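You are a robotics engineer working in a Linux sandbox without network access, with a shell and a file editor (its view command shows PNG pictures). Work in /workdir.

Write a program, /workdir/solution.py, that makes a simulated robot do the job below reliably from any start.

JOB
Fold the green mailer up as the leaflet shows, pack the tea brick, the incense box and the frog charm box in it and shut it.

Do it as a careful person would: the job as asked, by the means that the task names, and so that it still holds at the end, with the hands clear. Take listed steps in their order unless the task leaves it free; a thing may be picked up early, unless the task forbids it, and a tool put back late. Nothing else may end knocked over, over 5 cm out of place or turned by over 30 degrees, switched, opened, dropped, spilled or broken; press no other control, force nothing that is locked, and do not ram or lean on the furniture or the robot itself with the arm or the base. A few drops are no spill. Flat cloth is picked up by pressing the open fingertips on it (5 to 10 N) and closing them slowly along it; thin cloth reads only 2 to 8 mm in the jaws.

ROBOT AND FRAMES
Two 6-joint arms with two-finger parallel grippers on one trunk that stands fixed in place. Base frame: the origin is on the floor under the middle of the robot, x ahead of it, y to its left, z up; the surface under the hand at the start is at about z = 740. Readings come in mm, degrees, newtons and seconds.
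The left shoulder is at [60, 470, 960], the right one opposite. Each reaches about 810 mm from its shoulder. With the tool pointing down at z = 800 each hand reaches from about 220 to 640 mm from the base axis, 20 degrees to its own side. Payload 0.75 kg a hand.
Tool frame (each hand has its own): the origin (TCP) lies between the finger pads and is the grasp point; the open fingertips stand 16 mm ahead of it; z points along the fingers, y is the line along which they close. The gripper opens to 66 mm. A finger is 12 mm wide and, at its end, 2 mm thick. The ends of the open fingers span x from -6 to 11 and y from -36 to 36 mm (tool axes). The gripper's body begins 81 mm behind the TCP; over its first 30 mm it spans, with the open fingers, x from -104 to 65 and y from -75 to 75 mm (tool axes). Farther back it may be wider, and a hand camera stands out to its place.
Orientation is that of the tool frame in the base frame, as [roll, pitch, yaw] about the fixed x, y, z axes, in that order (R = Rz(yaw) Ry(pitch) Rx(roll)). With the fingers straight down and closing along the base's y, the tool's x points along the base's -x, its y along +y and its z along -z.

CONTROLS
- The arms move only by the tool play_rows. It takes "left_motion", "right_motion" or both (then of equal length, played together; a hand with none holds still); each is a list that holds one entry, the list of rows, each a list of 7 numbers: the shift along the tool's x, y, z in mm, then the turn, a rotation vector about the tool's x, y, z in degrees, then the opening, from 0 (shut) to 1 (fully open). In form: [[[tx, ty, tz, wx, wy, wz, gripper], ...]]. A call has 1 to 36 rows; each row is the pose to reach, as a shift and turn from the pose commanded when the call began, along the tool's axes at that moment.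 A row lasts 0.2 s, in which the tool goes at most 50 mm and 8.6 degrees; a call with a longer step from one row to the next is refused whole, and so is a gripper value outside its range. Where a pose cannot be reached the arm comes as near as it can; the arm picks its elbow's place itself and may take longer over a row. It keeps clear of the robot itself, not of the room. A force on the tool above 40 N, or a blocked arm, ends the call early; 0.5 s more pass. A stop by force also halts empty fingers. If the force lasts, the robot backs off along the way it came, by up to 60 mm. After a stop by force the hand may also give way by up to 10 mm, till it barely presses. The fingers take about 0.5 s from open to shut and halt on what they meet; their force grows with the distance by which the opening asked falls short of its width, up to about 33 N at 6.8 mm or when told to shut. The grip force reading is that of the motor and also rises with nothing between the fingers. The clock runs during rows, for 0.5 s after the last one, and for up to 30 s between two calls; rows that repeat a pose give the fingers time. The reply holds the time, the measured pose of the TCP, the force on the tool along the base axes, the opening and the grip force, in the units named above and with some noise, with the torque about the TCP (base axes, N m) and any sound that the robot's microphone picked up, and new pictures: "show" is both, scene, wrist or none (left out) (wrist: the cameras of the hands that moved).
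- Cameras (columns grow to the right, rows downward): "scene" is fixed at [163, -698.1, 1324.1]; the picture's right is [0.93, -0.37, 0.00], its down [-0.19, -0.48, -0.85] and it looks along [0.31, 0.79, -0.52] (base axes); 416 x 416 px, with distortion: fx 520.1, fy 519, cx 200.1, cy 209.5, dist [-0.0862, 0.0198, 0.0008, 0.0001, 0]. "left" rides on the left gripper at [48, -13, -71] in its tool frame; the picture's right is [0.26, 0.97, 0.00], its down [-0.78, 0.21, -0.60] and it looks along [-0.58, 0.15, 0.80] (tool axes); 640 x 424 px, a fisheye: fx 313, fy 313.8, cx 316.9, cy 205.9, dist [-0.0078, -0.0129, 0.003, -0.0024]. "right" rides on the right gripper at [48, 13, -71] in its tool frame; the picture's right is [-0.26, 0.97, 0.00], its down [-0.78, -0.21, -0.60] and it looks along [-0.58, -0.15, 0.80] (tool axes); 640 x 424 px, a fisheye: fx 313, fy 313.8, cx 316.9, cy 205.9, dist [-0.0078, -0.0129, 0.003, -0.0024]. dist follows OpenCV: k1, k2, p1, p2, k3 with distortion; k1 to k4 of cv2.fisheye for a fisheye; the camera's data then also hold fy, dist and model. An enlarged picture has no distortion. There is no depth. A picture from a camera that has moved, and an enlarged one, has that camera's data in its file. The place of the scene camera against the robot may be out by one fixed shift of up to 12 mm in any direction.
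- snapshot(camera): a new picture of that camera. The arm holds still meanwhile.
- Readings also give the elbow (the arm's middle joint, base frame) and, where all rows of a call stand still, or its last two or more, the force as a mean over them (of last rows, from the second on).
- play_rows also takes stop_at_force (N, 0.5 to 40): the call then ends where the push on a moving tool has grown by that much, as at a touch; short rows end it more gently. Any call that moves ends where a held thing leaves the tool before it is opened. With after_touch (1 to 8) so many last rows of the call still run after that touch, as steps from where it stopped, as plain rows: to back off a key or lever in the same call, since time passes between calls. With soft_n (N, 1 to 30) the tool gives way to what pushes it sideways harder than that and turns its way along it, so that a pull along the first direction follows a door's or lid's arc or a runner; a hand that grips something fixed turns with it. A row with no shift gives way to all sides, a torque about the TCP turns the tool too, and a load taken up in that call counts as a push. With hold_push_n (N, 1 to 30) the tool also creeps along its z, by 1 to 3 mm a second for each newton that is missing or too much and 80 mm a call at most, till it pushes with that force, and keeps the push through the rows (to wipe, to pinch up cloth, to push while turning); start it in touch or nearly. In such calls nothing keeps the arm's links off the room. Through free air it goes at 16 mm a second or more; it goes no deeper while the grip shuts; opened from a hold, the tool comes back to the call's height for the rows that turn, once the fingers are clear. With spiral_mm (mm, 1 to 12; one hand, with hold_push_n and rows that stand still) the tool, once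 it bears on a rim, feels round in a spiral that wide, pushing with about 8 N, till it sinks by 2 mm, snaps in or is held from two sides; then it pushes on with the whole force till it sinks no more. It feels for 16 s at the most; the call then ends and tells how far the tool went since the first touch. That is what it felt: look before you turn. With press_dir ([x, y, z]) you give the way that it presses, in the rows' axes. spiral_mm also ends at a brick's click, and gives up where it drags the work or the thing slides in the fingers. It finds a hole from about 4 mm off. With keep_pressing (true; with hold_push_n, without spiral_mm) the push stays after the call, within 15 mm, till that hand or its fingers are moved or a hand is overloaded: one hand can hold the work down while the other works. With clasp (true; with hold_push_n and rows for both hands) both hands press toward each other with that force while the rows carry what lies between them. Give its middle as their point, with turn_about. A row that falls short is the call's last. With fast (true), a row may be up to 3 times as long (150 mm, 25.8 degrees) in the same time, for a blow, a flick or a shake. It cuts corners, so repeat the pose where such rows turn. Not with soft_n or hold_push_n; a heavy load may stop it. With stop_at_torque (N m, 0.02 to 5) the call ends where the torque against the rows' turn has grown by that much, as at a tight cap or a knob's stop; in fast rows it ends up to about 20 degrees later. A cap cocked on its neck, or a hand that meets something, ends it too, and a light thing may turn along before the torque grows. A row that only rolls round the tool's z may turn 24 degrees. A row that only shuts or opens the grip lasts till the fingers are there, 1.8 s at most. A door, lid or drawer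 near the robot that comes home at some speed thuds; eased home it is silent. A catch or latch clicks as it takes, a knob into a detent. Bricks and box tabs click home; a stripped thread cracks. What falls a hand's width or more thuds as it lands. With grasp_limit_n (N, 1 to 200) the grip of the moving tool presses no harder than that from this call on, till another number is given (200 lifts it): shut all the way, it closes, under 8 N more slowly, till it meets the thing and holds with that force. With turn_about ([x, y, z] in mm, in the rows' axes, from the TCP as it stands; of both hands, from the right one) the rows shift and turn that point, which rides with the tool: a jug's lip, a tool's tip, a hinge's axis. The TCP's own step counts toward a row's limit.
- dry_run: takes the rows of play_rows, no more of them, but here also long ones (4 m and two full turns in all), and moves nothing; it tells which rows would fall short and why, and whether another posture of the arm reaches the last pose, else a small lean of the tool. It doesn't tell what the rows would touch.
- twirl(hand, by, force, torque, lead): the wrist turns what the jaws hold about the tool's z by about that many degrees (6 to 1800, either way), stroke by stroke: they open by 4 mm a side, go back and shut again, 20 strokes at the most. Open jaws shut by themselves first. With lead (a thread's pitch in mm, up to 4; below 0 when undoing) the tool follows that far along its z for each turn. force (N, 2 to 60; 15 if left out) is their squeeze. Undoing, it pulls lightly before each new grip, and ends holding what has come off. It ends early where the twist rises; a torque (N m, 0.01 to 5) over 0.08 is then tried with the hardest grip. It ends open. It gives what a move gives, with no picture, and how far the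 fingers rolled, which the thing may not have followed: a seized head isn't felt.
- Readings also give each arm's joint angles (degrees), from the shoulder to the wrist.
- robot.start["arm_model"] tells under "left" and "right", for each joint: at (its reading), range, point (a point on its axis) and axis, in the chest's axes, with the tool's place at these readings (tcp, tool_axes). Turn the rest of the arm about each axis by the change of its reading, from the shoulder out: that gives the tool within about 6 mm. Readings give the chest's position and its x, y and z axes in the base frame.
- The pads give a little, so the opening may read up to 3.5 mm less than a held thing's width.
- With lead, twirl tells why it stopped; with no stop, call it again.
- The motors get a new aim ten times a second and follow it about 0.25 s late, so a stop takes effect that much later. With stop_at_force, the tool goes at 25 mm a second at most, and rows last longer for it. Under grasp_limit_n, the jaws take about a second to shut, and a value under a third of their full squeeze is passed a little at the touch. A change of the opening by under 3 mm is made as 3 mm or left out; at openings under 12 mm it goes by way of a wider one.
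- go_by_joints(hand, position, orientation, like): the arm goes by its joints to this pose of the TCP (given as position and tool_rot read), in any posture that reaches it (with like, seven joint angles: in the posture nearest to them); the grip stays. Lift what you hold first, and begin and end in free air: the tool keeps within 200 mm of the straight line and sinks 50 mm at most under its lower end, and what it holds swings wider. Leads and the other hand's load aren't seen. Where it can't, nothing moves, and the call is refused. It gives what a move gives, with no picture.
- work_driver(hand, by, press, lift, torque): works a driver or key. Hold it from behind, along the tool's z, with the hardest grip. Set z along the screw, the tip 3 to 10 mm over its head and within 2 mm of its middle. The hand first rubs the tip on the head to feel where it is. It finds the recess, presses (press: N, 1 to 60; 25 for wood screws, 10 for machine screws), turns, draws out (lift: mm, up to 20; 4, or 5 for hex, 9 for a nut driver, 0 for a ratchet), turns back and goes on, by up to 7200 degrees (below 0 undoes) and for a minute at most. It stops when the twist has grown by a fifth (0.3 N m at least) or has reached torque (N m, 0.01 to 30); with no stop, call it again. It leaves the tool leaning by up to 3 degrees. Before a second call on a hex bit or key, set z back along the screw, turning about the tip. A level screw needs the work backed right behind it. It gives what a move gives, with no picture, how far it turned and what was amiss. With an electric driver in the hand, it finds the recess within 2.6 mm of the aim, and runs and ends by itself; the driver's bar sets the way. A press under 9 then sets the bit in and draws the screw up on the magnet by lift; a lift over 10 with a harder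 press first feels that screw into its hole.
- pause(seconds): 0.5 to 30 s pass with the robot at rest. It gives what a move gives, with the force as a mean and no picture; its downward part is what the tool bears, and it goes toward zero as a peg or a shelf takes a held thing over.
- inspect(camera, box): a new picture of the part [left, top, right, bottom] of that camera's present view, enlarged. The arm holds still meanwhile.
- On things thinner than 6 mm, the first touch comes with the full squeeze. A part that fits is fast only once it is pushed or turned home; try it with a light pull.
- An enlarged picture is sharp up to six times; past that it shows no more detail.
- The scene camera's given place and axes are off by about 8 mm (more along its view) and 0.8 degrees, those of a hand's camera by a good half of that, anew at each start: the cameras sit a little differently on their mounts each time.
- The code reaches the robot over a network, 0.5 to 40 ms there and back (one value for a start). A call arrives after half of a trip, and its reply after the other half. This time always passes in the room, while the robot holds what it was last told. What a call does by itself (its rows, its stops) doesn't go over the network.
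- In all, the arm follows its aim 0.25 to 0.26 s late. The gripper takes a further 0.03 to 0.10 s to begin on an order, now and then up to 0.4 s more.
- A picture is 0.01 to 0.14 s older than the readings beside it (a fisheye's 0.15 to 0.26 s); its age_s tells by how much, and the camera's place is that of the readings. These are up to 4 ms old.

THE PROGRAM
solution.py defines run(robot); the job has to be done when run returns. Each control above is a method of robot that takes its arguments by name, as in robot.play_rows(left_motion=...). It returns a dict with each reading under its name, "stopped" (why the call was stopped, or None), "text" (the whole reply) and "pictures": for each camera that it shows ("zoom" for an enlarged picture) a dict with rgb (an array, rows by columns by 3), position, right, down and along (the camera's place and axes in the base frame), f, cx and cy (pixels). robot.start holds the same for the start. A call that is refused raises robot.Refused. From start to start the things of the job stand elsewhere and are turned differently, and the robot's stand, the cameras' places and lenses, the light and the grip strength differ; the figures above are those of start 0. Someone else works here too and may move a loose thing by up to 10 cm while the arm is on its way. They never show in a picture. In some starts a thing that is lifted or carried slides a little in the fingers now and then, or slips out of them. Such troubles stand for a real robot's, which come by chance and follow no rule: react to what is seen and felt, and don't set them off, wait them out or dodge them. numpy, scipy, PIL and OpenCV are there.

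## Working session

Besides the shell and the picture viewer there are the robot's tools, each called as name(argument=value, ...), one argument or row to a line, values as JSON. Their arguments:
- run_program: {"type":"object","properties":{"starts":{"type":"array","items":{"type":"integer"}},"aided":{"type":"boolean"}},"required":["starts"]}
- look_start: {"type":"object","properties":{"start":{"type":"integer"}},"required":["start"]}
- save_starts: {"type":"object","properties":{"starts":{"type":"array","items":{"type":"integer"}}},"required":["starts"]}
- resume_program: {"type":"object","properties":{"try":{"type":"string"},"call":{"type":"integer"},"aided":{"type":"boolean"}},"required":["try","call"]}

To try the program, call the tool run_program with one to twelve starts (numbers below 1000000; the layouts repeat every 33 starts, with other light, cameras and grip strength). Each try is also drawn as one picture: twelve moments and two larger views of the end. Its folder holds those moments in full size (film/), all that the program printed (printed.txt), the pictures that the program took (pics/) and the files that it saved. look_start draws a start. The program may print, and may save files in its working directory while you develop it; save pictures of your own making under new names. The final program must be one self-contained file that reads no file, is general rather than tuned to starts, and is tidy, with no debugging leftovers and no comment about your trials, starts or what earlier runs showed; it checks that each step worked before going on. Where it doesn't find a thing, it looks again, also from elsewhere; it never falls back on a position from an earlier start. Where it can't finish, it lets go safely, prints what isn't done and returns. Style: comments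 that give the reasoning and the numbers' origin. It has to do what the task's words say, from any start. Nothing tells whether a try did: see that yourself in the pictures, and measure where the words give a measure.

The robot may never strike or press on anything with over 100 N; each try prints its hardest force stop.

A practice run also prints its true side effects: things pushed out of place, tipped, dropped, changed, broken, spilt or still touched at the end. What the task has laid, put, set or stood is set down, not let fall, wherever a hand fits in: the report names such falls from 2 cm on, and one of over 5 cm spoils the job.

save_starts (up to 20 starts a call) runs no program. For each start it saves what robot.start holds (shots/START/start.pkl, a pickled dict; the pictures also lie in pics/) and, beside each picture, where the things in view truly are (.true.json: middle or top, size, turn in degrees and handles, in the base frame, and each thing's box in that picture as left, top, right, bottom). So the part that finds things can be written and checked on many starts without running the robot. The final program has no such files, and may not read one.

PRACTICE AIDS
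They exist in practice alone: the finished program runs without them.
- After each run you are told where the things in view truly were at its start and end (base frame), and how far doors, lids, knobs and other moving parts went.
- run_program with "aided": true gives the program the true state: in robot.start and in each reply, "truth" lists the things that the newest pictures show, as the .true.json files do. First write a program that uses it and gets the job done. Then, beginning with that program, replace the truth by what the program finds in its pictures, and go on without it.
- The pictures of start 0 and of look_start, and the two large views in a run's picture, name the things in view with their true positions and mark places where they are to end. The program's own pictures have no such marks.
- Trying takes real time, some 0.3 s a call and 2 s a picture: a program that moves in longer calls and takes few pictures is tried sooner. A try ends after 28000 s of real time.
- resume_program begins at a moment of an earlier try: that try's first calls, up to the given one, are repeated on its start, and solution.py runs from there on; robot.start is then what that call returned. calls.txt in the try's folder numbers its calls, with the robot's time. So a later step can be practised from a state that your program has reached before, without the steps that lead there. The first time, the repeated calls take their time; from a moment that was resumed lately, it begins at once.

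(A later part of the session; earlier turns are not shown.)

```bash
cd /workdir; python3 - <<'E'
import pickle,glob,numpy as np
rows=[]
for f in glob.glob('shots/*/start.pkl'):
    s=pickle.load(open(f,'rb')); n=int(f.split('/')[1])
    rows.append((n%33,n,s['left_position'],s['right_position'],s['left_joint angles'][3],s['right_joint angles'][3]))
for r in sorted(rows): print(*r)
E
```

```text
0 0 [334.1, 115.7, 981.4] [381.2, -171.9, 969.2] 79.2 84.1
1 1 [360.5, 212.9, 1054.7] [395.7, -134.7, 965.8] 81.6 73.2
2 2 [286.2, 46.4, 1073.5] [338.3, -306.9, 1027.5] 47.5 103.4
3 3 [317.4, 157.7, 1053.7] [331.0, -125.1, 1024.9] 79.5 75.0
4 4 [279.1, 78.0, 1074.6] [328.5, -259.3, 1071.5] 60.7 91.5
5 5 [338.5, 103.4, 1018.5] [375.5, -183.6, 984.9] 69.0 85.3
6 6 [333.0, 121.4, 1055.8] [373.4, -242.9, 1067.6] 67.4 81.3
7 7 [273.6, 95.5, 1068.2] [371.5, -192.3, 1029.0] 68.5 80.7
8 8 [314.9, 161.6, 1068.3] [312.8, -167.5, 1044.4] 77.7 84.2
9 9 [279.0, 79.4, 1054.2] [267.2, -113.7, 1066.5] 66.1 74.7
10 10 [403.4, 286.4, 981.1] [331.2, -125.7, 1014.2] 95.4 77.0
11 11 [285.6, 50.2, 1074.3] [384.8, -248.5, 993.0] 49.1 92.8
12 12 [331.8, 124.4, 1020.2] [424.0, -220.2, 987.2] 75.5 80.4
13 13 [327.9, 133.2, 988.2] [330.1, -127.2, 983.9] 83.6 82.4
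14 14 [332.0, 123.4, 986.8] [367.5, -199.5, 1033.9] 80.8 81.8
15 15 [372.1, 191.6, 1010.8] [336.1, -111.1, 990.0] 83.4 76.5
16 16 [354.3, 15.1, 1012.1] [446.7, -395.0, 1032.6] 27.3 86.1
16 148 [353.5, -11.1, 973.9] [375.4, -394.4, 998.2] 13.0 107.7
17 17 [350.2, 53.6, 1035.4] [432.2, -235.0, 977.3] 44.6 82.3
18 18 [346.6, 71.6, 978.1] [343.8, -238.0, 1034.9] 65.3 92.7
19 19 [377.3, 181.1, 994.0] [332.9, -120.9, 1010.9] 83.1 76.1
20 20 [339.8, 100.1, 1036.0] [418.9, -342.7, 1071.7] 64.4 82.2
21 21 [429.6, 219.0, 967.8] [320.1, -151.1, 1035.8] 81.6 81.0
22 22 [390.8, 148.3, 971.2] [415.9, -278.5, 1042.7] 76.6 81.6
23 23 [439.5, 308.3, 1022.2] [349.6, -56.8, 1019.3] 83.1 51.1
24 24 [282.6, 66.4, 1064.9] [427.2, -270.2, 988.4] 58.5 87.0
25 25 [275.3, 91.9, 1064.3] [330.9, -126.8, 1039.2] 68.1 72.8
26 26 [290.4, 9.4, 1061.7] [443.2, -371.8, 1045.1] 28.2 83.5
27 27 [287.8, 37.7, 1072.2] [358.2, -301.8, 1053.7] 43.3 94.5
28 28 [369.2, 195.9, 1007.8] [336.6, -108.3, 985.3] 85.2 76.4
29 29 [348.0, 63.6, 1037.4] [420.5, -329.3, 1048.9] 49.3 85.2
30 30 [335.0, 113.9, 1027.7] [422.0, -220.6, 970.4] 71.0 83.5
31 31 [347.5, 66.8, 990.3] [407.4, -257.8, 974.6] 61.5 91.9
32 32 [391.6, 145.6, 966.0] [265.1, -117.6, 1075.4] 76.6 74.0
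```

save_starts(
  starts=[181,214,247,280,313,346,379,412,445,478,158,191,224,257,290,323,356,389,422,455],
)

```text
shots/181: start.pkl, pics/000_scene.true.json, pics/000_right.true.json, pics/000_left.true.json
shots/214: start.pkl, pics/000_scene.true.json, pics/000_right.true.json, pics/000_left.true.json
shots/247: start.pkl, pics/000_scene.true.json, pics/000_right.true.json, pics/000_left.true.json
shots/280: start.pkl, pics/000_scene.true.json, pics/000_right.true.json, pics/000_left.true.json
shots/313: start.pkl, pics/000_scene.true.json, pics/000_right.true.json, pics/000_left.true.json
shots/346: start.pkl, pics/000_scene.true.json, pics/000_right.true.json, pics/000_left.true.json
shots/379: start.pkl, pics/000_scene.true.json, pics/000_right.true.json, pics/000_left.true.json
shots/412: start.pkl, pics/000_scene.true.json, pics/000_right.true.json, pics/000_left.true.json
shots/445: start.pkl, pics/000_scene.true.json, pics/000_right.true.json, pics/000_left.true.json
shots/478: start.pkl, pics/000_scene.true.json, pics/000_right.true.json, pics/000_left.true.json
shots/158: start.pkl, pics/000_scene.true.json, pics/000_right.true.json, pics/000_left.true.json
shots/191: start.pkl, pics/000_scene.true.json, pics/000_right.true.json, pics/000_left.true.json
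shots/224: start.pkl, pics/000_scene.true.json, pics/000_right.true.json, pics/000_left.true.json
shots/257: start.pkl, pics/000_scene.true.json, pics/000_right.true.json, pics/000_left.true.json
shots/290: start.pkl, pics/000_scene.true.json, pics/000_right.true.json, pics/000_left.true.json
shots/323: start.pkl, pics/000_scene.true.json, pics/000_right.true.json, pics/000_left.true.json
shots/356: start.pkl, pics/000_scene.true.json, pics/000_right.true.json, pics/000_left.true.json
shots/389: start.pkl, pics/000_scene.true.json, pics/000_right.true.json, pics/000_left.true.json
shots/422: start.pkl, pics/000_scene.true.json, pics/000_right.true.json, pics/000_left.true.json
shots/455: start.pkl, pics/000_scene.true.json, pics/000_right.true.json, pics/000_left.true.json
```

save_starts(
  starts=[1013,1046,1079,1112,1145,1017,1050,1083,1116,1007,1040,1073,992,1025,1058,1001,1034,1019,1052,1085],
)

```text
shots/1013: start.pkl, pics/000_scene.true.json, pics/000_right.true.json, pics/000_left.true.json
shots/1046: start.pkl, pics/000_scene.true.json, pics/000_right.true.json, pics/000_left.true.json
shots/1079: start.pkl, pics/000_scene.true.json, pics/000_right.true.json, pics/000_left.true.json
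shots/1112: start.pkl, pics/000_scene.true.json, pics/000_right.true.json, pics/000_left.true.json
shots/1145: start.pkl, pics/000_scene.true.json, pics/000_right.true.json, pics/000_left.true.json
shots/1017: start.pkl, pics/000_scene.true.json, pics/000_right.true.json, pics/000_left.true.json
shots/1050: start.pkl, pics/000_scene.true.json, pics/000_right.true.json, pics/000_left.true.json
shots/1083: start.pkl, pics/000_scene.true.json, pics/000_right.true.json, pics/000_left.true.json
shots/1116: start.pkl, pics/000_scene.true.json, pics/000_right.true.json, pics/000_left.true.json
shots/1007: start.pkl, pics/000_scene.true.json, pics/000_right.true.json, pics/000_left.true.json
shots/1040: start.pkl, pics/000_scene.true.json, pics/000_right.true.json, pics/000_left.true.json
shots/1073: start.pkl, pics/000_scene.true.json, pics/000_right.true.json, pics/000_left.true.json
shots/992: start.pkl, pics/000_scene.true.json, pics/000_right.true.json, pics/000_left.true.json
shots/1025: start.pkl, pics/000_scene.true.json, pics/000_right.true.json, pics/000_left.true.json
shots/1058: start.pkl, pics/000_scene.true.json, pics/000_right.true.json, pics/000_left.true.json
shots/1001: start.pkl, pics/000_scene.true.json, pics/000_right.true.json, pics/000_left.true.json
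shots/1034: start.pkl, pics/000_scene.true.json, pics/000_right.true.json, pics/000_left.true.json
shots/1019: start.pkl, pics/000_scene.true.json, pics/000_right.true.json, pics/000_left.true.json
shots/1052: start.pkl, pics/000_scene.true.json, pics/000_right.true.json, pics/000_left.true.json
shots/1085: start.pkl, pics/000_scene.true.json, pics/000_right.true.json, pics/000_left.true.json
```

```bash
cd /workdir; cat > dev/starts.py <<'E'
import pickle,glob,numpy as np,sys
sys.path.insert(0,'/workdir')
import solution as S
rows=[]
for f in glob.glob('shots/*/start.pkl'):
    s=pickle.load(open(f,'rb')); n=int(f.split('/')[1])
    if n<33: continue
    a,b=S.Arm(s,'left'),S.Arm(s,'right')
    rows.append((n%33,n,np.round(s['left_position']).astype(int),np.round(s['right_position']).astype(int),round(a.q[2]-a.kink,1),round(b.q[2]-b.kink,1),round(a.margin(a.q),1),round(b.margin(b.q),1)))
for r in sorted(rows): print(*r)
print(a.kink,a.upper,a.fore,a.reach)
E
python3 dev/starts.py; grep -n "def let_go" -A28 src/[a-s]_*.py
```

```text
2 992 [ 348   64 1021] [ 435 -351  990] 42.6 82.1 29.1 46.9
2 1025 [ 281   71 1069] [ 451 -349 1017] 48.0 73.8 25.5 40.7
2 1058 [347  70 987] [ 398 -283 1040] 52.3 75.8 37.0 37.9
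11 1001 [392 145 967] [ 368 -268 1047] 64.9 78.6 44.2 37.4
11 1034 [ 334  118 1021] [ 315 -162 1050] 62.1 70.3 36.6 35.0
16 148 [354 -11 974] [ 375 -394  998] 1.8 96.4 11.0 48.2
16 181 [ 289   19 1045] [ 320 -382 1039] 31.5 94.7 21.8 37.2
16 214 [288 -23 967] [ 394 -353 1051] 30.5 81.4 27.0 37.4
16 247 [354  11 970] [ 374 -376 1071] 28.9 83.2 26.4 34.2
16 280 [354  11 990] [ 431 -394 1038] 22.1 77.9 23.4 38.7
16 313 [289   0 944] [ 343 -359 1009] 46.3 98.8 33.4 46.5
16 346 [354  16 987] [ 327 -300  970] 26.6 102.0 25.9 53.7
16 379 [ 354   21 1031] [ 311 -380 1070] 9.6 88.4 13.4 29.6
16 412 [288 -21 944] [ 294 -331 1023] 36.6 97.9 27.9 40.3
16 445 [290 -10 993] [ 336 -358  999] 31.0 101.7 27.2 48.5
16 478 [290  -9 988] [ 325 -395 1064] 33.3 89.9 28.9 32.4
17 1007 [ 285   52 1048] [ 437 -250  992] 45.8 69.9 27.2 42.8
17 1040 [ 339  102 1017] [ 435 -327  972] 57.4 82.3 35.2 49.3
17 1073 [ 281   74 1052] [ 314 -164 1050] 53.2 70.8 29.5 35.3
23 1013 [393 223 984] [ 285  -54 1047] 77.3 47.2 46.2 28.1
23 1046 [ 372  312 1028] [ 284  -61 1068] 86.3 44.6 41.8 24.6
23 1079 [389 262 992] [ 281  -72 1059] 82.7 51.1 46.5 28.0
23 1112 [ 354  224 1011] [ 340  -99 1009] 81.3 58.3 43.4 36.7
23 1145 [399 304 980] [ 348  -68 1023] 87.3 44.1 49.5 29.6
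26 158 [ 353   29 1023] [ 310 -325 1036] 22.5 95.7 20.2 40.1
26 191 [289 -16 944] [ 328 -353 1026] 39.2 97.6 29.5 42.8
26 224 [353  19 987] [ 285 -340 1041] 28.6 93.9 26.8 34.3
26 257 [ 290   16 1049] [ 421 -343 1074] 28.4 70.0 20.0 31.6
26 290 [ 289   28 1074] [ 390 -433 1020] 25.4 91.5 15.9 43.8
26 323 [289 -12 981] [ 366 -328 1024] 32.9 89.7 29.3 43.0
26 356 [290  -9 999] [ 348 -317 1016] 29.8 93.3 26.0 44.9
26 389 [354  -8 967] [ 353 -386 1053] 14.6 91.2 18.6 38.1
26 422 [290  -4 991] [ 351 -322 1049] 34.7 87.6 29.1 38.4
26 455 [289 -13 944] [ 436 -414 1006] 40.5 82.8 30.2 44.4
27 1017 [ 288   33 1074] [ 428 -359 1030] 29.0 77.8 17.5 39.8
27 1050 [ 280   75 1068] [ 427 -287 1023] 50.0 72.3 26.4 39.3
27 1083 [ 288   40 1072] [ 350 -304 1038] 33.6 88.0 19.6 40.2
27 1116 [ 342   93 1001] [ 350 -231 1068] 57.5 72.9 37.4 33.0
29 1019 [ 289   20 1063] [ 458 -380 1047] 25.0 68.5 17.0 34.9
29 1052 [ 286   45 1060] [ 372 -296  973] 39.9 92.9 23.6 51.8
29 1085 [ 289   22 1042] [ 450 -347 1008] 33.9 75.3 23.1 42.5
11.236057471203075 305.9042497253021 299.9375601687791 199.7245352979949
src/g_fold.py:76:    def let_go(self, arm):
src/g_fold.py-77-        held = self.aim(arm).moved(push=NONE)
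src/g_fold.py-78-        if arm.gap > 1:
src/g_fold.py-79-            self.go(arm, held, held, *[held.moved(grip=max(arm.grip, .45))] * 3, grasp_limit_n=200)
src/g_fold.py-80-        self.lift_off(arm)
src/g_fold.py-81-
src/g_fold.py-82-    def stand_back(self, arm):
src/g_fold.py-83-        self.swing(arm, vec(*self.WATCH), 1)
src/g_fold.py-84-
src/g_fold.py-85-    def hands_off(self):
src/g_fold.py-86-        for arm in self.arms.values():
src/g_fold.py-87-            if arm.push.any():
src/g_fold.py-88-                self.let_go(arm)
src/g_fold.py-89-        for arm in self.arms.values():
src/g_fold.py-90-            self.stand_back(arm)
src/g_fold.py-91-
src/g_fold.py-92-    def press(self, arm, force):
src/g_fold.py-93-        """Leans on what lies under the hand."""
src/g_fold.py-94-        arm.goal = arm.q.copy()
src/g_fold.py-95-        self.play({arm: [(arm.goal, arm.grip, -k * force * UP) for k in (.5, 1)]})
src/g_fold.py-96-        if abs(arm.force[2] - force) > 4:
src/g_fold.py-97-            self.play({arm: [(arm.goal, arm.grip, arm.push + np.clip(arm.force[2] - force, -8, 8) * UP)]})
src/g_fold.py-98-        self.report('press', (self.frame.T @ arm.force).round())
src/g_fold.py-99-
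src/g_fold.py-100-    def bear_down(self, arm, down, force):
src/g_fold.py-101-        """Comes down through three poses, the last part slowly, and presses."""
src/g_fold.py-102-        self.approach(arm, down)
src/g_fold.py-103-        self.go(arm, down[1], speed=10)
src/g_fold.py-104-        self.go(arm, down[2], speed=2)
```

```bash
cd /workdir; python3 - <<'E'
def rep(f,a,b):
    s=open(f).read(); assert s.count(a)==1,(f,a,s.count(a)); open(f,'w').write(s.replace(a,b))
rep('src/e_move.py',"""        rooms = [self.room(arm, end, grip, cloud) for end, grip in zip(ends, grips)]
""","""        rooms = [self.room(arm, end, grip, cloud) for end, grip in zip(ends, grips)]
        straightest = min(arm.kink + 15, arm.goal[2])  # the elbow stays bent, or at least is stretched no further
""")
rep('src/e_move.py',"q[2] - arm.kink < 15 or self.room","q[2] < straightest or self.room")
rep('src/e_move.py',"""    def track(self, arm, poses, speed=15""","""    def bend_elbow(self, arm):
        \"\"\"Rows give only the tool's pose, which leaves open which way a stretched elbow bends. So it is bent by joints,
        to 30 degrees; shoulder and wrist each take half of that back, and the hand draws in by 21 mm at the most.\"\"\"
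        lack = 30 - (arm.goal[2] - arm.kink)
        if lack > 10:
            goal = arm.goal + lack * vec(0, -.5, 1, 0, -.5, 0)
            self.by_joints(arm, arm.command(goal, 0))
            arm.goal = goal

    def track(self, arm, poses, speed=15""")
rep('src/f_job.py',"""            self.anchor(arm)
        self.park(self.arms[-1])""","""            self.anchor(arm)
            self.bend_elbow(arm)
        self.park(self.arms[-1])""")
rep('src/j_plan.py',"""                if not np.allclose(arm.goal, self.WATCH, atol=3):
""","""                if self.mailer and not np.allclose(arm.goal, self.WATCH, atol=3):  # else it touches nothing
""")
E
cd src; ./mk.sh; cd ..; diff solution.py dev/solution_126.py; awk 'length>120' solution.py | wc -l
cat > dev/opening.py <<'E'
# plans the opening moves from saved and from made-up start poses
import pickle,glob,numpy as np,sys,time
from multiprocessing import Pool
sys.path.insert(0,'/workdir')
import solution as S
class R:
    class Refused(Exception): pass
class J(S.Job):
    def call(s,c,**k): return {'stopped':None,'text':''}
def one(arg):
    f,seed=arg
    R.start=pickle.load(open(f,'rb')); j=J(R); t=time.process_time(); P=[]
    if seed is not None:
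        g=np.random.default_rng(seed)
        while True:
            mid=g.uniform(-210,210); half=g.uniform(95,230); Q=[]; P=[]
            for a in j.arms.values():
                p=S.vec(g.uniform(255,470),mid+a.sign*half,g.uniform(935,1085)); P.append(p.round())
                Q.append([q for q in a.postures(p,np.diag([-1.,1,-1])) if abs(q[3])<5])
            if all(Q): break
        for a,q in zip(j.arms.values(),Q): a.q=q[0]
    try:
        for a in j.arms.values(): j.anchor(a); j.bend_elbow(a)
        j.park(j.arms[-1]); j.swing(j.arms[1],S.vec(*j.SURVEY[0]),1); r='ok'
    except S.Trouble as e: r=str(e)
    try: j.recover()
    except Exception as e: r+=' recover '+str(e)
    return f,seed,r,time.process_time()-t,P
if __name__=='__main__':
    jobs=[(f,None) for f in glob.glob('shots/*/start.pkl')]+[('shots/0/start.pkl',k) for k in range(int(sys.argv[1]))]
    with Pool(4) as p: out=p.map(one,jobs)
    print(len(out),'tested; slowest %.1f s'%max(o[3] for o in out))
    for o in out:
        if o[2]!='ok': print(o)
E
nproc; OMP_NUM_THREADS=1 timeout 550 python3 dev/opening.py 600
```

```text
907,915d906
<     def bend_elbow(self, arm):
<         """Rows give only the tool's pose, which leaves open which way a stretched elbow bends. So it is bent by joints,
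<         to 30 degrees; shoulder and wrist each take half of that back, and the hand draws in by 21 mm at the most."""
<         lack = 30 - (arm.goal[2] - arm.kink)
<         if lack > 10:
<             goal = arm.goal + lack * vec(0, -.5, 1, 0, -.5, 0)
<             self.by_joints(arm, arm.command(goal, 0))
<             arm.goal = goal
< 
1015d1005
<         straightest = min(arm.kink + 15, arm.goal[2])  # the elbow stays bent, or at least is stretched no further
1028c1018
<                 if arm.margin(q) < 1 or q[2] < straightest or self.room(arm, q, grip, cloud) < need:
---
>                 if arm.margin(q) < 1 or q[2] - arm.kink < 15 or self.room(arm, q, grip, cloud) < need:
1141d1130
<             self.bend_elbow(arm)
2012c2001
<                 if self.mailer and not np.allclose(arm.goal, self.WATCH, atol=3):  # else it touches nothing
---
>                 if not np.allclose(arm.goal, self.WATCH, atol=3):
0
2
674 tested; slowest 0.1 s
```

```bash
cd /workdir; grep -n "go_by_joints" -B1 runs/126_start140/calls.txt | cut -d: -f2- | tr '\n' ';' | cut -c1-1800; echo; python3 dev/inside.py 127 2>&1 | tail -3
```

```text
1 0.8 s go_by_joints;2 1.5 s go_by_joints;--;268-268 786.4 s play_rows;269 788.2 s go_by_joints;--;275-275 805.3 s play_rows;276 806.8 s go_by_joints;--;281-281 826.8 s play_rows;282 828.4 s go_by_joints;--;287-287 845.0 s play_rows;288 847.3 s go_by_joints;--;311-311 927.3 s play_rows;312 928.9 s go_by_joints;--;317-317 950.8 s play_rows;318 952.3 s go_by_joints;--;330-330 996.2 s play_rows;331 997.8 s go_by_joints;--;335-335 1017.7 s play_rows;336 1019.3 s go_by_joints;--;381-381 1143.4 s play_rows;382 1144.9 s go_by_joints;--;390-390 1173.5 s play_rows;391 1174.3 s go_by_joints;392 1175.1 s go_by_joints;--;400-400 1196.2 s play_rows;401 1197.8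 s go_by_joints;--;416-416 1239.7 s play_rows;417 1241.5 s go_by_joints;--;430-430 1296.0 s play_rows;431 1296.8 s go_by_joints;432 1297.5 s go_by_joints;--;461-461 1372.5 s play_rows;462 1374.1 s go_by_joints;--;515-515 1534.8 s play_rows;516 1535.6 s go_by_joints;517 1536.4 s go_by_joints;--;640-640 1912.1 s play_rows;641 1913.5 s go_by_joints;--;658-658 1959.5 s play_rows;659 1960.9 s go_by_joints;--;668-668 1993.4 s play_rows;669 1995.1 s go_by_joints;--;682-682 2036.1 s play_rows;683 2037.8 s go_by_joints;--;687-687 2049.7 s play_rows;688 2051.1 s go_by_joints;--;703-703 2096.2 s play_rows;704 2097.9 s go_by_joints;--;717-717 2138.2 s play_rows;718 2139.7 s go_by_joints;--;733-733 2182.1 s play_rows;734 2183.8 s go_by_joints;--;738-738 2196.3 s play_rows;739 2197.8 s go_by_joints;--;765-765 2280.6 s play_rows;766 2282.1 s go_by_joints;

    im=Image.open(best[:-4]+'png').crop((160,40,480,300)); ImageDraw.Draw(im).text((4,4),d[-8:]+' '+best.split('/')[-1],fill='yellow'); ims.append(im)
                  ~~~~^^^^^
TypeError: 'NoneType' object is not subscriptable
```

```bash
cd /workdir; cp solution.py dev/solution_128.py; cat dev/inside.py; cat > solution.py <<'E'
def run(robot):
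    print(robot.start['text'])
E
```

```text
# inside.py run : sheet of the last look into each mailer (the left camera low over it)
import glob,json,sys,numpy as np
from PIL import Image,ImageDraw
ims=[]
for d in sorted(glob.glob(f'/workdir/runs/{sys.argv[1]}_start*')):
    best=None
    for f in sorted(glob.glob(d+'/pics/*_left.json'),key=lambda f:int(f.split('/')[-1].split('_')[0])):
        p=json.load(open(f))['position']
        if abs(p[1])<45 and 935<p[2]<975 and 370<p[0]<440: best=f
    im=Image.open(best[:-4]+'png').crop((160,40,480,300)); ImageDraw.Draw(im).text((4,4),d[-8:]+' '+best.split('/')[-1],fill='yellow'); ims.append(im)
o=Image.new('RGB',(1280,260*-(-len(ims)//4)))
for k,i in enumerate(ims): o.paste(i,(k%4*320,k//4*260))
o.save('/workdir/tmp/in.png')
```

resume_program(
  try="126_start140",
  call=390,
)

```text
start 140: the program ran to its end; ended at 1174 s after 0 calls; force stops 0; side effects: post box front is still touched; post box left roll is still touched; picture: runs/131_start140/film.png
truly, at the start (base frame, mm): green mailer middle [319.0, 35.0, 741.0], turned -99.0 degrees; tea brick middle [484.0, 343.0, 748.0], turned -163.0 degrees; green mailer inside top [323.0, 34.0, 743.0], turned -99.0 degrees; incense box middle [452.0, -265.0, 748.0], turned -13.0 degrees; frog charm box middle [531.0, -176.0, 748.0], turned 119.0 degrees; green mailer left outer wall middle [339.0, 155.0, 741.0], turned to -0.0 degrees (shut 90.0, open 0.0); green mailer left wall top middle [345.0, 191.0, 741.0], turned to -0.0 degrees (shut 90.0, open 0.0); green mailer left front ear middle [255.0, 154.0, 741.0], turned to -0.0 degrees (shut 90.0, open 0.0); green mailer left back ear middle [418.0, 127.0, 741.0], turned to 0.0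 degrees (shut 90.0, open 0.0); green mailer left inner wall middle [351.0, 227.0, 741.0], turned to -0.0 degrees (shut 90.0, open 0.0); green mailer front wall middle [236.0, 49.0, 741.0], turned to 0.0 degrees (shut 90.0, open 0.0); green mailer back wall middle [402.0, 21.0, 741.0], turned to -0.0 degrees (shut 90.0, open 0.0); green mailer left lid wing middle [499.0, 108.0, 741.0], turned to 0.0 degrees (shut 90.0, open 0.0); green mailer lid middle [483.0, 7.0, 741.0], turned to -0.0 degrees (shut 90.0, open 0.0); green mailer right front ear middle [220.0, -57.0, 741.0], turned to -0.0 degrees (shut 90.0, open 0.0); green mailer right outer wall middle [299.0, -86.0, 741.0], turned to -0.0 degrees (shut 90.0, open 0.0)
truly, at the end (base frame, mm): green mailer middle [408.0, 0.0, 741.0], turned -85.0 degrees; tea brick middle [530.0, 250.0, 748.0], turned 138.0 degrees; green mailer inside top [412.0, 1.0, 743.0], turned -85.0 degrees; incense box middle [294.0, -279.0, 748.0], turned -90.0 degrees; frog charm box middle [494.0, -285.0, 748.0], turned 90.0 degrees; green mailer left wall top middle [401.0, 83.0, 811.0], turned to 38.4 degrees (shut 90.0, open 0.0); green mailer left inner wall middle [403.0, 51.0, 825.0], turned to 29.5 degrees (shut 90.0, open 0.0); green mailer left outer wall middle [400.0, 87.0, 775.0], turned to 92.3 degrees (shut 90.0, open 0.0); green mailer right front ear middle [385.0, -86.0, 775.0], turned to 92.0 degrees (shut 90.0, open 0.0); green mailer left front ear middle [362.0, 63.0, 774.0], turned to 148.5 degrees (shut 90.0, open 0.0); green mailer front wall middle [356.0, -4.0, 775.0], turned to 86.8 degrees (shut 90.0, open 0.0); green mailer left back ear middle [435.0, 79.0, 776.0], turned to 112.9 degrees (shut 90.0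, open 0.0); green mailer left lid wing middle [461.0, 107.0, 856.0], turned to 1.4 degrees (shut 90.0, open 0.0); green mailer right back ear middle [447.0, -81.0, 776.0], turned to 91.6 degrees (shut 90.0, open 0.0); green mailer right outer wall middle [418.0, -121.0, 742.0], turned to 0.3 degrees (shut 90.0, open 0.0); green mailer back wall middle [462.0, 5.0, 775.0], turned to 83.6 degrees (shut 90.0, open 0.0)
truly, parts that move: green mailer left outer wall turns from 90 (shut) to 0 (open) degrees: -0 at the start, -0.3 to 92.3 on the way, 92.3 at the end; green mailer left wall top turns from 90 (shut) to 0 (open) degrees: -0 at the start, -0.4 to 38.4 on the way, 38.4 at the end; green mailer left front ear turns from 90 (shut) to 0 (open) degrees: -0 at the start, -29.3 to 172 on the way, 148.5 at the end; green mailer left back ear turns from 90 (shut) to 0 (open) degrees: 0 at the start, -29 to 170.2 on the way, 112.9 at the end; green mailer left inner wall turns from 90 (shut) to 0 (open) degrees: -0 at the start, -0 to 58 on the way, 29.5 at the end; green mailer front wall turns from 90 (shut) to 0 (open) degrees: 0 at the start, 0 to 149.4 on the way, 86.8 at the end; green mailer back wall turns from 90 (shut) to 0 (open) degrees: -0 at the start, -0 to 149.2 on the way, 83.6 at the end; green mailer left lid wing turns from 90 (shut) to 0 (open) degrees: 0 at the start, 0 to 9.1 on the way, 1.4 at the end
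time: 1173.5
left_position: [383.2, 86.6, 818.4]
left_tool_rot: [-161.8, -8.8, 1.7]
left_wrist_force: [-6.0, 22.8, 10.1]
left_ft_torque: [-0.19, 0.08, -0.08]
left_finger_gap: 0.0
left_finger_force: 24.1
left_joint angles: [56.5, 46.7, 0.0, 66.1, -17.2, 79.1, -115.4]
left_elbow: [203.2, 254.2, 1122.0]
left hand out of reach, approached as far as the arm can: row 9 (row 9: the arm would meet the other arm; short by 2.0 mm and 6.0 degrees)
right_position: [341.2, -47.5, 798.5]
right_tool_rot: [-176.3, 37.4, -79.2]
right_wrist_force: [3.6, -11.5, 10.0]
right_ft_torque: [-0.03, -0.02, 0.04]
right_finger_gap: 2.2
right_finger_force: 30.9
right_joint angles: [45.9, 33.6, 0.0, 103.7, -118.0, -31.3, 74.8]
right_elbow: [210.1, -315.0, 1176.9]
left joints allow a turn about the tool's z of: [60.0, -290.0]
right joints allow a turn about the tool's z of: [100.0, -250.0]
chest position: [-0.3, 0.1, 959.9]
chest axes: [[1.0, 0.0, 0.0002], [0.0, 1.0, -0.0001], [-0.0002, 0.0001, 1.0]]
```

```bash
cd /workdir; cp dev/solution_128.py solution.py; sed -n 394,520p src/g_fold.py
```

```text
    # -- The side walls

    def hold_front(self, avoid, depth=17, force=10):
        """The other hand pinches the front wall, stands it up and bears down on it, which holds the whole box. The
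        wall is kept 2 degrees short of upright: at 1 degree past, it jams the strip that tops a side wall."""
        arm, first = self.other, self.fold('front')

        def stroke(look, aside):
            # As far out as the finger's flank, which widens by 25 degrees, still misses the side wall.
            y = -74 - depth * sin(aside) / cos(aside) + (3 + .47 * depth / cos(aside)) / cos(aside)

            def at(angle, grip=0.):
                pose = Pose((-117.8 + depth, y, CARD / 2), ry(-90) @ upright(look, 0, aside), grip)
                return self.riding('front', pose, {'front': angle})
            enter = at(first, .45)
            return ([enter.moved(-45 * enter.axes[:, 2]), enter, at(first), at(first)],
                    [at(a) for a in [first, *steps(first, 88, 3)]])
        strokes = {(look, 0, aside): stroke(look, aside) for look in (90, -90) for aside in (-25, -33, -40, -46)}
        enter, pull = self.ranked(arm, strokes, ['front'], avoid)[0]
        self.approach(arm, enter + pull)
        self.go(arm, *enter, speed=10)
        self.go(arm, *pull, *[pull[-1].moved(push=-force * UP)] * 2, speed=4)
        self.expect({'front': 88})
        self.peek('front held')
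        self.check_hold()

    def over_side(self, y, z, lean, x, clear, force):
        """The inner finger's tip at (y, z), and the outer one at x, `clear` of the upright side wall or as wide as it
        goes."""
        axes = turn(-6 * Y) @ upright(180 + max(lean, 0), 0, lean)  # turned, or the wrist would meet its stop
        across, jaws = vec(0, SIDE + CARD / 2 + clear - y, 68 - z), axes[:, 1] * np.sign(axes[1, 1])
        gap = np.clip(max(across @ jaws, across[1] / jaws[1]), 0, 66)
        return finger_at(vec(x - gap * jaws[0], y, z), axes, Y, gap / 66, -force * Y)

    def on_top_fold(self, side, top, depth, lean, force, slant):
        """The shut hand's flank, `depth` from the tip, on the fold over the side wall. It pushes down along that
        wall, or by `slant` further inward."""
        fold = self.spot(('top', 1), vec(-18, INNER, 0), zip(SIDE_CREASES, (side, top)))
        tip = fold - depth * vec(0, sin(lean), cos(lean)) + (1.5 + depth / 2) * vec(0, cos(lean), -sin(lean))
        axes = turn(-6 * Y) @ upright(180 + 1.3 * max(lean, 0), 0, lean)  # turned, or the wrist would meet its stop
        return Pose(tip, axes, 0, -force * vec(0, cos(side - slant), sin(side - slant)))

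    def crease_stroke(self):
        """Of the two creases over a side wall, the one that gives first takes most of the bend, but the tab goes home
        only if both have been square. So the flank of the hand bears on the very fold between them: across the
        upright wall to crack the first crease, then along the leaning wall to iron it over."""
        side, top = self.fold(('side', 1)), self.fold(('top', 1))
        # The keys are the arguments of on_top_fold.
        iron = [(55, 80, 16, -28, 20, -4), (42, 100, 16, -31, 22, -8), (42, 100, 16, -31, 22, -8),
                (46, 60, 16, -25, 0, 0)]
        if top > 42:  # it has been ironed before
            rise = [self.on_top_fold(side - 5, top, 16, -25, 0, 0)]
            iron = [(side, top, 16, -25, 0, 0), (side, 85, 16, -25, 22, 0), *iron[1:]]
        else:
            rise = through(self.on_top_fold, (side - 5, top, 14, 26, 0, 0), (65, 3, 16, 26, 0, 0),
                           (90, 3, 18, 0, 2, 70))
            iron = [(90, 3, 18, 0, 2, 70), (90, 22, 17, -10, 19, 70), (90, 45, 16, -22, 20, 62),
                    (90, 40, 16, -22, 1, 62), (62, 36, 16, -25, 0, 5), (61, 50, 16, -25, 14, 5), *iron]
        iron = through(self.on_top_fold, *iron)
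        return ([rise[0].moved(vec(0, 42, 75)), rise[0].moved(42 * Y), *rise],
                [*iron, iron[-1].moved(vec(0, 25, 15)), iron[-1].moved(vec(0, 25, 60))])

    def roll_stroke(self):
        """The open hand sweeps in above the ears till its outer finger has the side wall upright; only then can the
        inner wall pass the ears. The inner finger takes it round, low down, or the tab would jam on the floor."""
        sweep = through(self.over_side, (148, 77, 26, -26, 150, 0), (90, 77, 26, -26, 90, 0), (60, 77, 31, -26, 30, 0),
                        (42, 77, 31, -26, 3, 2), (42, 77, 31, -26, -1.5, 5))
        # About the inner wall's crease, at y = 81.5 and z = 69: its angle, the tip's reach, lean, x and force.
        keys = [(-6, 39, 31, -26, 5), (10, 41, 14, -26, 5), (26, 44, -3, -24, 3), (45, 50, -5, -15, 1),
                (75, 59, -5, -6, 0), (88, 59, -5, -4, 0)]
        arc = [(81.5 - 2.5 * sin(a) - reach * cos(a), 69 + 2.5 * cos(a) - reach * sin(a), lean, x, -1.5, force)
               for a, reach, lean, x, force in keys]
        return [sweep[0].moved(60 * UP), *sweep], through(self.over_side, *arc)

    def stays_rolled(self):
        """A side wall that has sprung back is seen edge on from the watch posture, so the hand also looks down from
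        where it is. What is rolled in cannot be seen, but only that keeps the side wall upright."""
        rolled = dict(zip(SIDE_CREASES, (90, 90, 90)))
        self.expect(dict(zip(SIDE_CREASES, (50, 50, 60))))
        self.expect(rolled)
        self.earlier = self.earlier[:1]
        self.check_hold(self.picture(self.own))
        if self.fold(('side', 1)) > 75:
            self.mailer = self.shaped(rolled)
            return True
        self.locked.discard(self.side)
        return False

    def roll_over(self):
        """Rolls the inner wall over, squeezes it to the side wall and presses both down."""
        arm, holder = self.own, self.aim(self.other)
        (rise, iron), (sweep, arc) = self.crease_stroke(), self.roll_stroke()
        self.approach(arm, rise + iron + sweep + arc)
        self.go(arm, *rise, speed=10)
        for part in (iron, sweep, arc[:9], arc[9:]):  # the holder pushes back, or the box would slide
            rows = self.track(arm, part, 15)
            back = [(self.other.goal, 0, self.frame @ holder.push - .75 * push * (1, 1, 0)) for _, _, push in rows]
            self.play({arm: rows, self.other: back})
            self.peek('part')
        clamp = Pose((-2, 85, 14), turn(-6 * Y) @ upright(180))
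        self.go(arm, arc[-1].moved(grip=0), arc[-1].moved(grip=0), clamp, clamp)
        for squeeze, forces in ((10, (10, 18, 24, 24)), (19, (12, 22, 29, 29))):
            if self.side not in self.locked:
                self.go(arm, clamp, clamp, *(clamp.moved(push=-force * UP) for force in forces), grasp_limit_n=squeeze)
                self.peek('down')
                self.go(arm, clamp, clamp)
        self.go(arm, *(clamp.moved(grip=grip) for grip in (.2, .3, .4, .5, .5)), grasp_limit_n=200)
        self.lift_off(arm, 90 * UP)

    def press_home(self):
        """Presses on top of the rolled wall till its tab clicks."""
        arm, top = self.own, Pose((0, 83, 70), turn(-12 * Y) @ upright(180, 0, 8))
        self.approach(arm, [top.moved(40 * UP), top])
        self.go(arm, top.moved(10 * UP))
        self.go(arm, top, speed=2)
        for force in (12, 21, 27):
            self.go(arm, *[top.moved(push=-force * UP)] * 2)
            self.peek(force)
            if force > 20 and self.side in self.locked:
                break
        self.lift_off(arm)

    def roll_side(self, last_try):
        """Rolls a side in while the other hand holds the front wall. Once it is home, its creases are fixed."""
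        if not self.other.push.any() or self.aim(self.other).at[2] < 30:
            self.hands_off()
            self.locate()
```

```bash
cd /workdir; cmp solution.py dev/solution_128.py && echo restored; cp -r src dev/src_128; sed -i 's/^    im=Image.open/    if best is None: continue\n    im=Image.open/' dev/inside.py; python3 dev/inside.py 127
```

```text
restored
```

View /workdir/tmp/in.png

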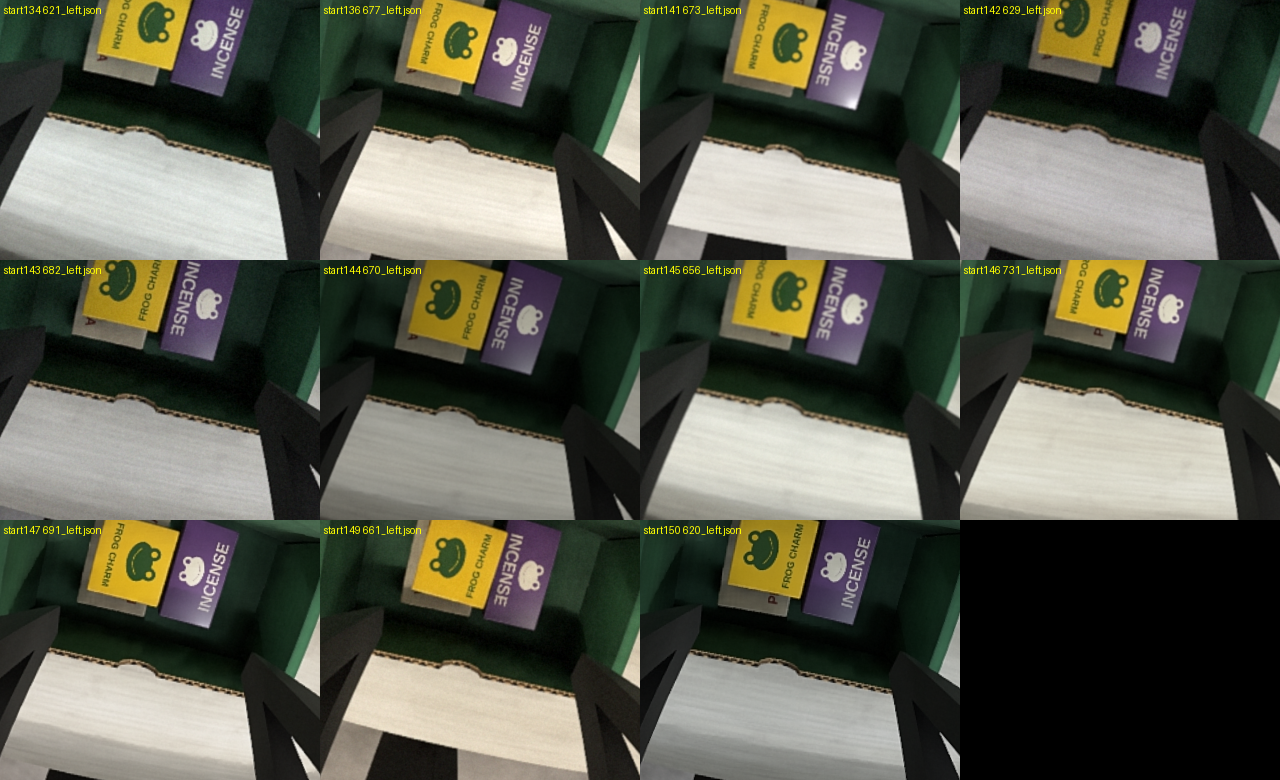

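run_program(
  starts=[148,379,389,280,151,152,153,154,156,157,159,160],
)

```text
start 148: the program ran to its end; ended at 1913 s after 655 calls; force stops 0; side effects: none; picture: runs/132_start148/film.png
truly, at the start (base frame, mm): green mailer middle [330.0, -129.0, 741.0], turned -86.0 degrees; tea brick middle [437.0, 205.0, 748.0], turned -101.0 degrees; green mailer inside top [334.0, -129.0, 743.0], turned -86.0 degrees; incense box middle [341.0, -417.0, 748.0], turned -5.0 degrees; frog charm box middle [468.0, -385.0, 748.0], turned -30.0 degrees; green mailer left outer wall middle [321.0, -8.0, 741.0], turned to -0.0 degrees (shut 90.0, open 0.0); green mailer left back ear middle [404.0, -16.0, 741.0], turned to 0.0 degrees (shut 90.0, open 0.0); green mailer left wall top middle [318.0, 29.0, 741.0], turned to -0.0 degrees (shut 90.0, open 0.0); green mailer left inner wall middle [315.0, 65.0, 741.0], turned to -0.0 degrees (shut 90.0, open 0.0); green mailer left front ear middle [240.0, -29.0, 741.0], turned to -0.0 degrees (shut 90.0, open 0.0); green mailer right inner wall middle [345.0, -323.0, 741.0], turned to -0.0 degrees (shut 90.0, open 0.0); green mailer back wall middle [414.0, -123.0, 741.0], turned to -0.0 degrees (shut 90.0, open 0.0); green mailer left lid wing middle [488.0, -15.0, 741.0], turned to 0.0 degrees (shut 90.0, open 0.0); green mailer right wall top middle [342.0, -288.0, 741.0], turned to -0.0 degrees (shut 90.0, open 0.0); green mailer front wall middle [247.0, -136.0, 741.0], turned to 0.0 degrees (shut 90.0, open 0.0); small teal cup middle [400.0, -550.0, 759.0], turned -90.0 degrees
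truly, at the end (base frame, mm): green mailer left wall top middle [407.0, 90.0, 808.0], turned to 94.3 degrees (shut 90.0, open 0.0); green mailer right wall top middle [397.0, -80.0, 808.0], turned to 94.7 degrees (shut 90.0, open 0.0); green mailer left outer wall middle [407.0, 93.0, 775.0], turned to 89.6 degrees (shut 90.0, open 0.0); green mailer right outer wall middle [397.0, -84.0, 775.0], turned to 89.6 degrees (shut 90.0, open 0.0); green mailer left lid wing middle [409.0, 80.0, 782.0], turned to 93.3 degrees (shut 90.0, open 0.0); green mailer right lid wing middle [400.0, -71.0, 782.0], turned to 92.2 degrees (shut 90.0, open 0.0); green mailer left inner wall middle [407.0, 86.0, 775.0], turned to 85.0 degrees (shut 90.0, open 0.0); green mailer right inner wall middle [397.0, -77.0, 775.0], turned to 84.6 degrees (shut 90.0, open 0.0); green mailer lid middle [402.0, 5.0, 806.0], turned to 91.5 degrees (shut 90.0, open 0.0); green mailer front wall middle [351.0, 8.0, 775.0], turned to 89.2 degrees (shut 90.0, open 0.0); green mailer tuck flap middle [354.0, 7.0, 774.0], turned to 88.1 degrees (shut 90.0, open 0.0); green mailer back wall middle [452.0, 2.0, 775.0], turned to 91.1 degrees (shut 90.0, open 0.0); white mug lid middle [295.0, 440.0, 755.0], turned -90.0 degrees; clear cover middle [440.0, 515.0, 796.0], turned -90.0 degrees; steel infuser middle [295.0, 530.0, 760.0], turned -90.0 degrees; small teal cup middle [400.0, -550.0, 759.0], turned -90.0 degrees
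truly, parts that move: green mailer left outer wall turns from 90 (shut) to 0 (open) degrees: -0 at the start, -0 to 90.4 on the way, 89.6 at the end; green mailer left back ear turns from 90 (shut) to 0 (open) degrees: 0 at the start, -28.7 to 172 on the way, 89.5 at the end; green mailer left wall top turns from 90 (shut) to 0 (open) degrees: -0 at the start, -0.4 to 106.7 on the way, 94.3 at the end; green mailer left inner wall turns from 90 (shut) to 0 (open) degrees: -0 at the start, -0 to 112.5 on the way, 85 at the end; green mailer left front ear turns from 90 (shut) to 0 (open) degrees: -0 at the start, -28.3 to 172 on the way, 89.4 at the end; green mailer right inner wall turns from 90 (shut) to 0 (open) degrees: -0 at the start, -0 to 114.6 on the way, 84.6 at the end; green mailer back wall turns from 90 (shut) to 0 (open) degrees: -0 at the start, -0 to 149.1 on the way, 91.1 at the end; green mailer left lid wing turns from 90 (shut) to 0 (open) degrees: 0 at the start, 0 to 169.8 on the way, 93.3 at the end
The mailer is folded, packed and shut.

start 379: the program ran to its end; ended at 642 s after 256 calls; force stops 6, the hardest at 44 N; side effects: none; picture: runs/132_start379/film.png
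truly, at the start (base frame, mm): green mailer middle [330.0, -129.0, 741.0], turned -86.0 degrees; tea brick middle [437.0, 205.0, 748.0], turned -101.0 degrees; green mailer inside top [334.0, -129.0, 743.0], turned -86.0 degrees; incense box middle [341.0, -417.0, 748.0], turned -5.0 degrees; frog charm box middle [468.0, -385.0, 748.0], turned -30.0 degrees; green mailer left wall top middle [318.0, 29.0, 741.0], turned to -0.0 degrees (shut 90.0, open 0.0); green mailer left outer wall middle [321.0, -8.0, 741.0], turned to -0.0 degrees (shut 90.0, open 0.0); green mailer left inner wall middle [315.0, 65.0, 741.0], turned to -0.0 degrees (shut 90.0, open 0.0); green mailer left back ear middle [404.0, -16.0, 741.0], turned to 0.0 degrees (shut 90.0, open 0.0); green mailer left front ear middle [240.0, -29.0, 741.0], turned to -0.0 degrees (shut 90.0, open 0.0); green mailer left lid wing middle [488.0, -15.0, 741.0], turned to 0.0 degrees (shut 90.0, open 0.0); green mailer back wall middle [414.0, -123.0, 741.0], turned to -0.0 degrees (shut 90.0, open 0.0); green mailer right inner wall middle [345.0, -323.0, 741.0], turned to -0.0 degrees (shut 90.0, open 0.0); green mailer right wall top middle [342.0, -288.0, 741.0], turned to -0.0 degrees (shut 90.0, open 0.0); green mailer front wall middle [247.0, -136.0, 741.0], turned to 0.0 degrees (shut 90.0, open 0.0); green mailer lid middle [496.0, -116.0, 741.0], turned to -0.0 degrees (shut 90.0, open 0.0)
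truly, at the end (base frame, mm): green mailer middle [360.0, -3.0, 742.0], turned -46.0 degrees; tea brick middle [290.0, 286.0, 748.0], turned -90.0 degrees; green mailer inside top [363.0, -1.0, 743.0], turned -46.0 degrees; incense box middle [341.0, -417.0, 748.0], turned -5.0 degrees; frog charm box middle [468.0, -385.0, 748.0], turned -30.0 degrees; green mailer right front ear middle [376.0, -138.0, 742.0], turned to 0.0 degrees (shut 90.0, open 0.0); green mailer right inner wall middle [496.0, -142.0, 742.0], turned to 0.3 degrees (shut 90.0, open 0.0); green mailer right wall top middle [471.0, -117.0, 742.0], turned to 0.4 degrees (shut 90.0, open 0.0); green mailer right outer wall middle [445.0, -90.0, 742.0], turned to 0.0 degrees (shut 90.0, open 0.0); green mailer left lid wing middle [407.0, 185.0, 742.0], turned to 0.0 degrees (shut 90.0, open 0.0); green mailer left back ear middle [344.0, 131.0, 742.0], turned to 0.0 degrees (shut 90.0, open 0.0); green mailer lid middle [479.0, 113.0, 741.0], turned to 0.0 degrees (shut 90.0, open 0.0); green mailer front wall middle [300.0, -62.0, 742.0], turned to -0.0 degrees (shut 90.0, open 0.0); green mailer left wall top middle [248.0, 110.0, 742.0], turned to 0.3 degrees (shut 90.0, open 0.0); green mailer right back ear middle [494.0, -22.0, 742.0], turned to 0.1 degrees (shut 90.0, open 0.0); green mailer left outer wall middle [274.0, 84.0, 742.0], turned to -0.0 degrees (shut 90.0, open 0.0)
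truly, parts that move: green mailer left wall top turns from 90 (shut) to 0 (open) degrees: -0 at the start, -0 to 0.3 on the way, 0.3 at the end; green mailer left outer wall turns from 90 (shut) to 0 (open) degrees: -0 at the start, -0 to -0 on the way, -0 at the end; green mailer left inner wall turns from 90 (shut) to 0 (open) degrees: -0 at the start, -0 to 0.1 on the way, 0.1 at the end; green mailer left back ear turns from 90 (shut) to 0 (open) degrees: 0 at the start, 0 to 0 on the way, 0 at the end; green mailer left front ear turns from 90 (shut) to 0 (open) degrees: -0 at the start, -0 to -0 on the way, 0 at the end; green mailer left lid wing turns from 90 (shut) to 0 (open) degrees: 0 at the start, 0 to 0 on the way, 0 at the end; green mailer back wall turns from 90 (shut) to 0 (open) degrees: -0 at the start, -0 to -0 on the way, -0 at the end; green mailer right inner wall turns from 90 (shut) to 0 (open) degrees: -0 at the start, -0 to 0.3 on the way, 0.3 at the end
A setback in lifting the front wall: a move was cut short: stopped in row 3 (right hand): the force on the tool passed its limit at 44 N (the readings are from after the stop); the commanded pose is now the measured one.
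A setback in lifting the front wall: a move was cut short: stopped in row 4 (right hand): the force on the tool passed its limit at 40 N (the readings are from after the stop); the commanded pose is now the measured one.
A setback in lifting the front wall: a move was cut short: stopped in row 3 (right hand): the force on the tool passed its limit at 42 N (the readings are from after the stop); the commanded pose is now the measured one.
A setback in lifting the front wall: a move was cut short: stopped in row 3 (right hand): the force on the tool passed its limit at 41 N (the readings are from after the stop); the commanded pose is now the measured one.
A setback in lifting the front wall: a move was cut short: stopped in row 4 (right hand): the force on the tool passed its limit at 40 N (the readings are from after the stop); the commanded pose is now the measured one.
A setback in lifting the front wall: a move was cut short: stopped in row 3 (right hand): the force on the tool passed its limit at 42 N (the readings are from after the stop); the commanded pose is now the measured one.
Gave up: lifting the front wall. Not done: raising the front and back walls, folding the ears in, making the side walls, packing the three boxes, shutting the mailer.

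start 389: the program ran to its end; ended at 2044 s after 696 calls; force stops 0; side effects: none; picture: runs/132_start389/film.png
truly, at the start (base frame, mm): green mailer middle [270.0, -117.0, 741.0], turned -104.0 degrees; tea brick middle [521.0, 165.0, 748.0], turned -107.0 degrees; green mailer inside top [274.0, -118.0, 743.0], turned -104.0 degrees; incense box middle [504.0, -309.0, 748.0], turned 30.0 degrees; frog charm box middle [329.0, -368.0, 748.0], turned 126.0 degrees; green mailer left back ear middle [375.0, -33.0, 741.0], turned to 0.0 degrees (shut 90.0, open 0.0); green mailer left outer wall middle [298.0, 1.0, 741.0], turned to -0.0 degrees (shut 90.0, open 0.0); green mailer left wall top middle [307.0, 37.0, 741.0], turned to -0.0 degrees (shut 90.0, open 0.0); green mailer left inner wall middle [315.0, 72.0, 741.0], turned to -0.0 degrees (shut 90.0, open 0.0); green mailer left lid wing middle [455.0, -57.0, 741.0], turned to 0.0 degrees (shut 90.0, open 0.0); green mailer back wall middle [351.0, -137.0, 741.0], turned to -0.0 degrees (shut 90.0, open 0.0); green mailer left front ear middle [214.0, 6.0, 741.0], turned to -0.0 degrees (shut 90.0, open 0.0); green mailer lid middle [431.0, -156.0, 741.0], turned to -0.0 degrees (shut 90.0, open 0.0); green mailer front wall middle [188.0, -98.0, 741.0], turned to 0.0 degrees (shut 90.0, open 0.0); green mailer tuck flap middle [508.0, -175.0, 741.0], turned to -0.0 degrees (shut 90.0, open 0.0); green mailer right back ear middle [325.0, -241.0, 741.0], turned to 0.0 degrees (shut 90.0, open 0.0)
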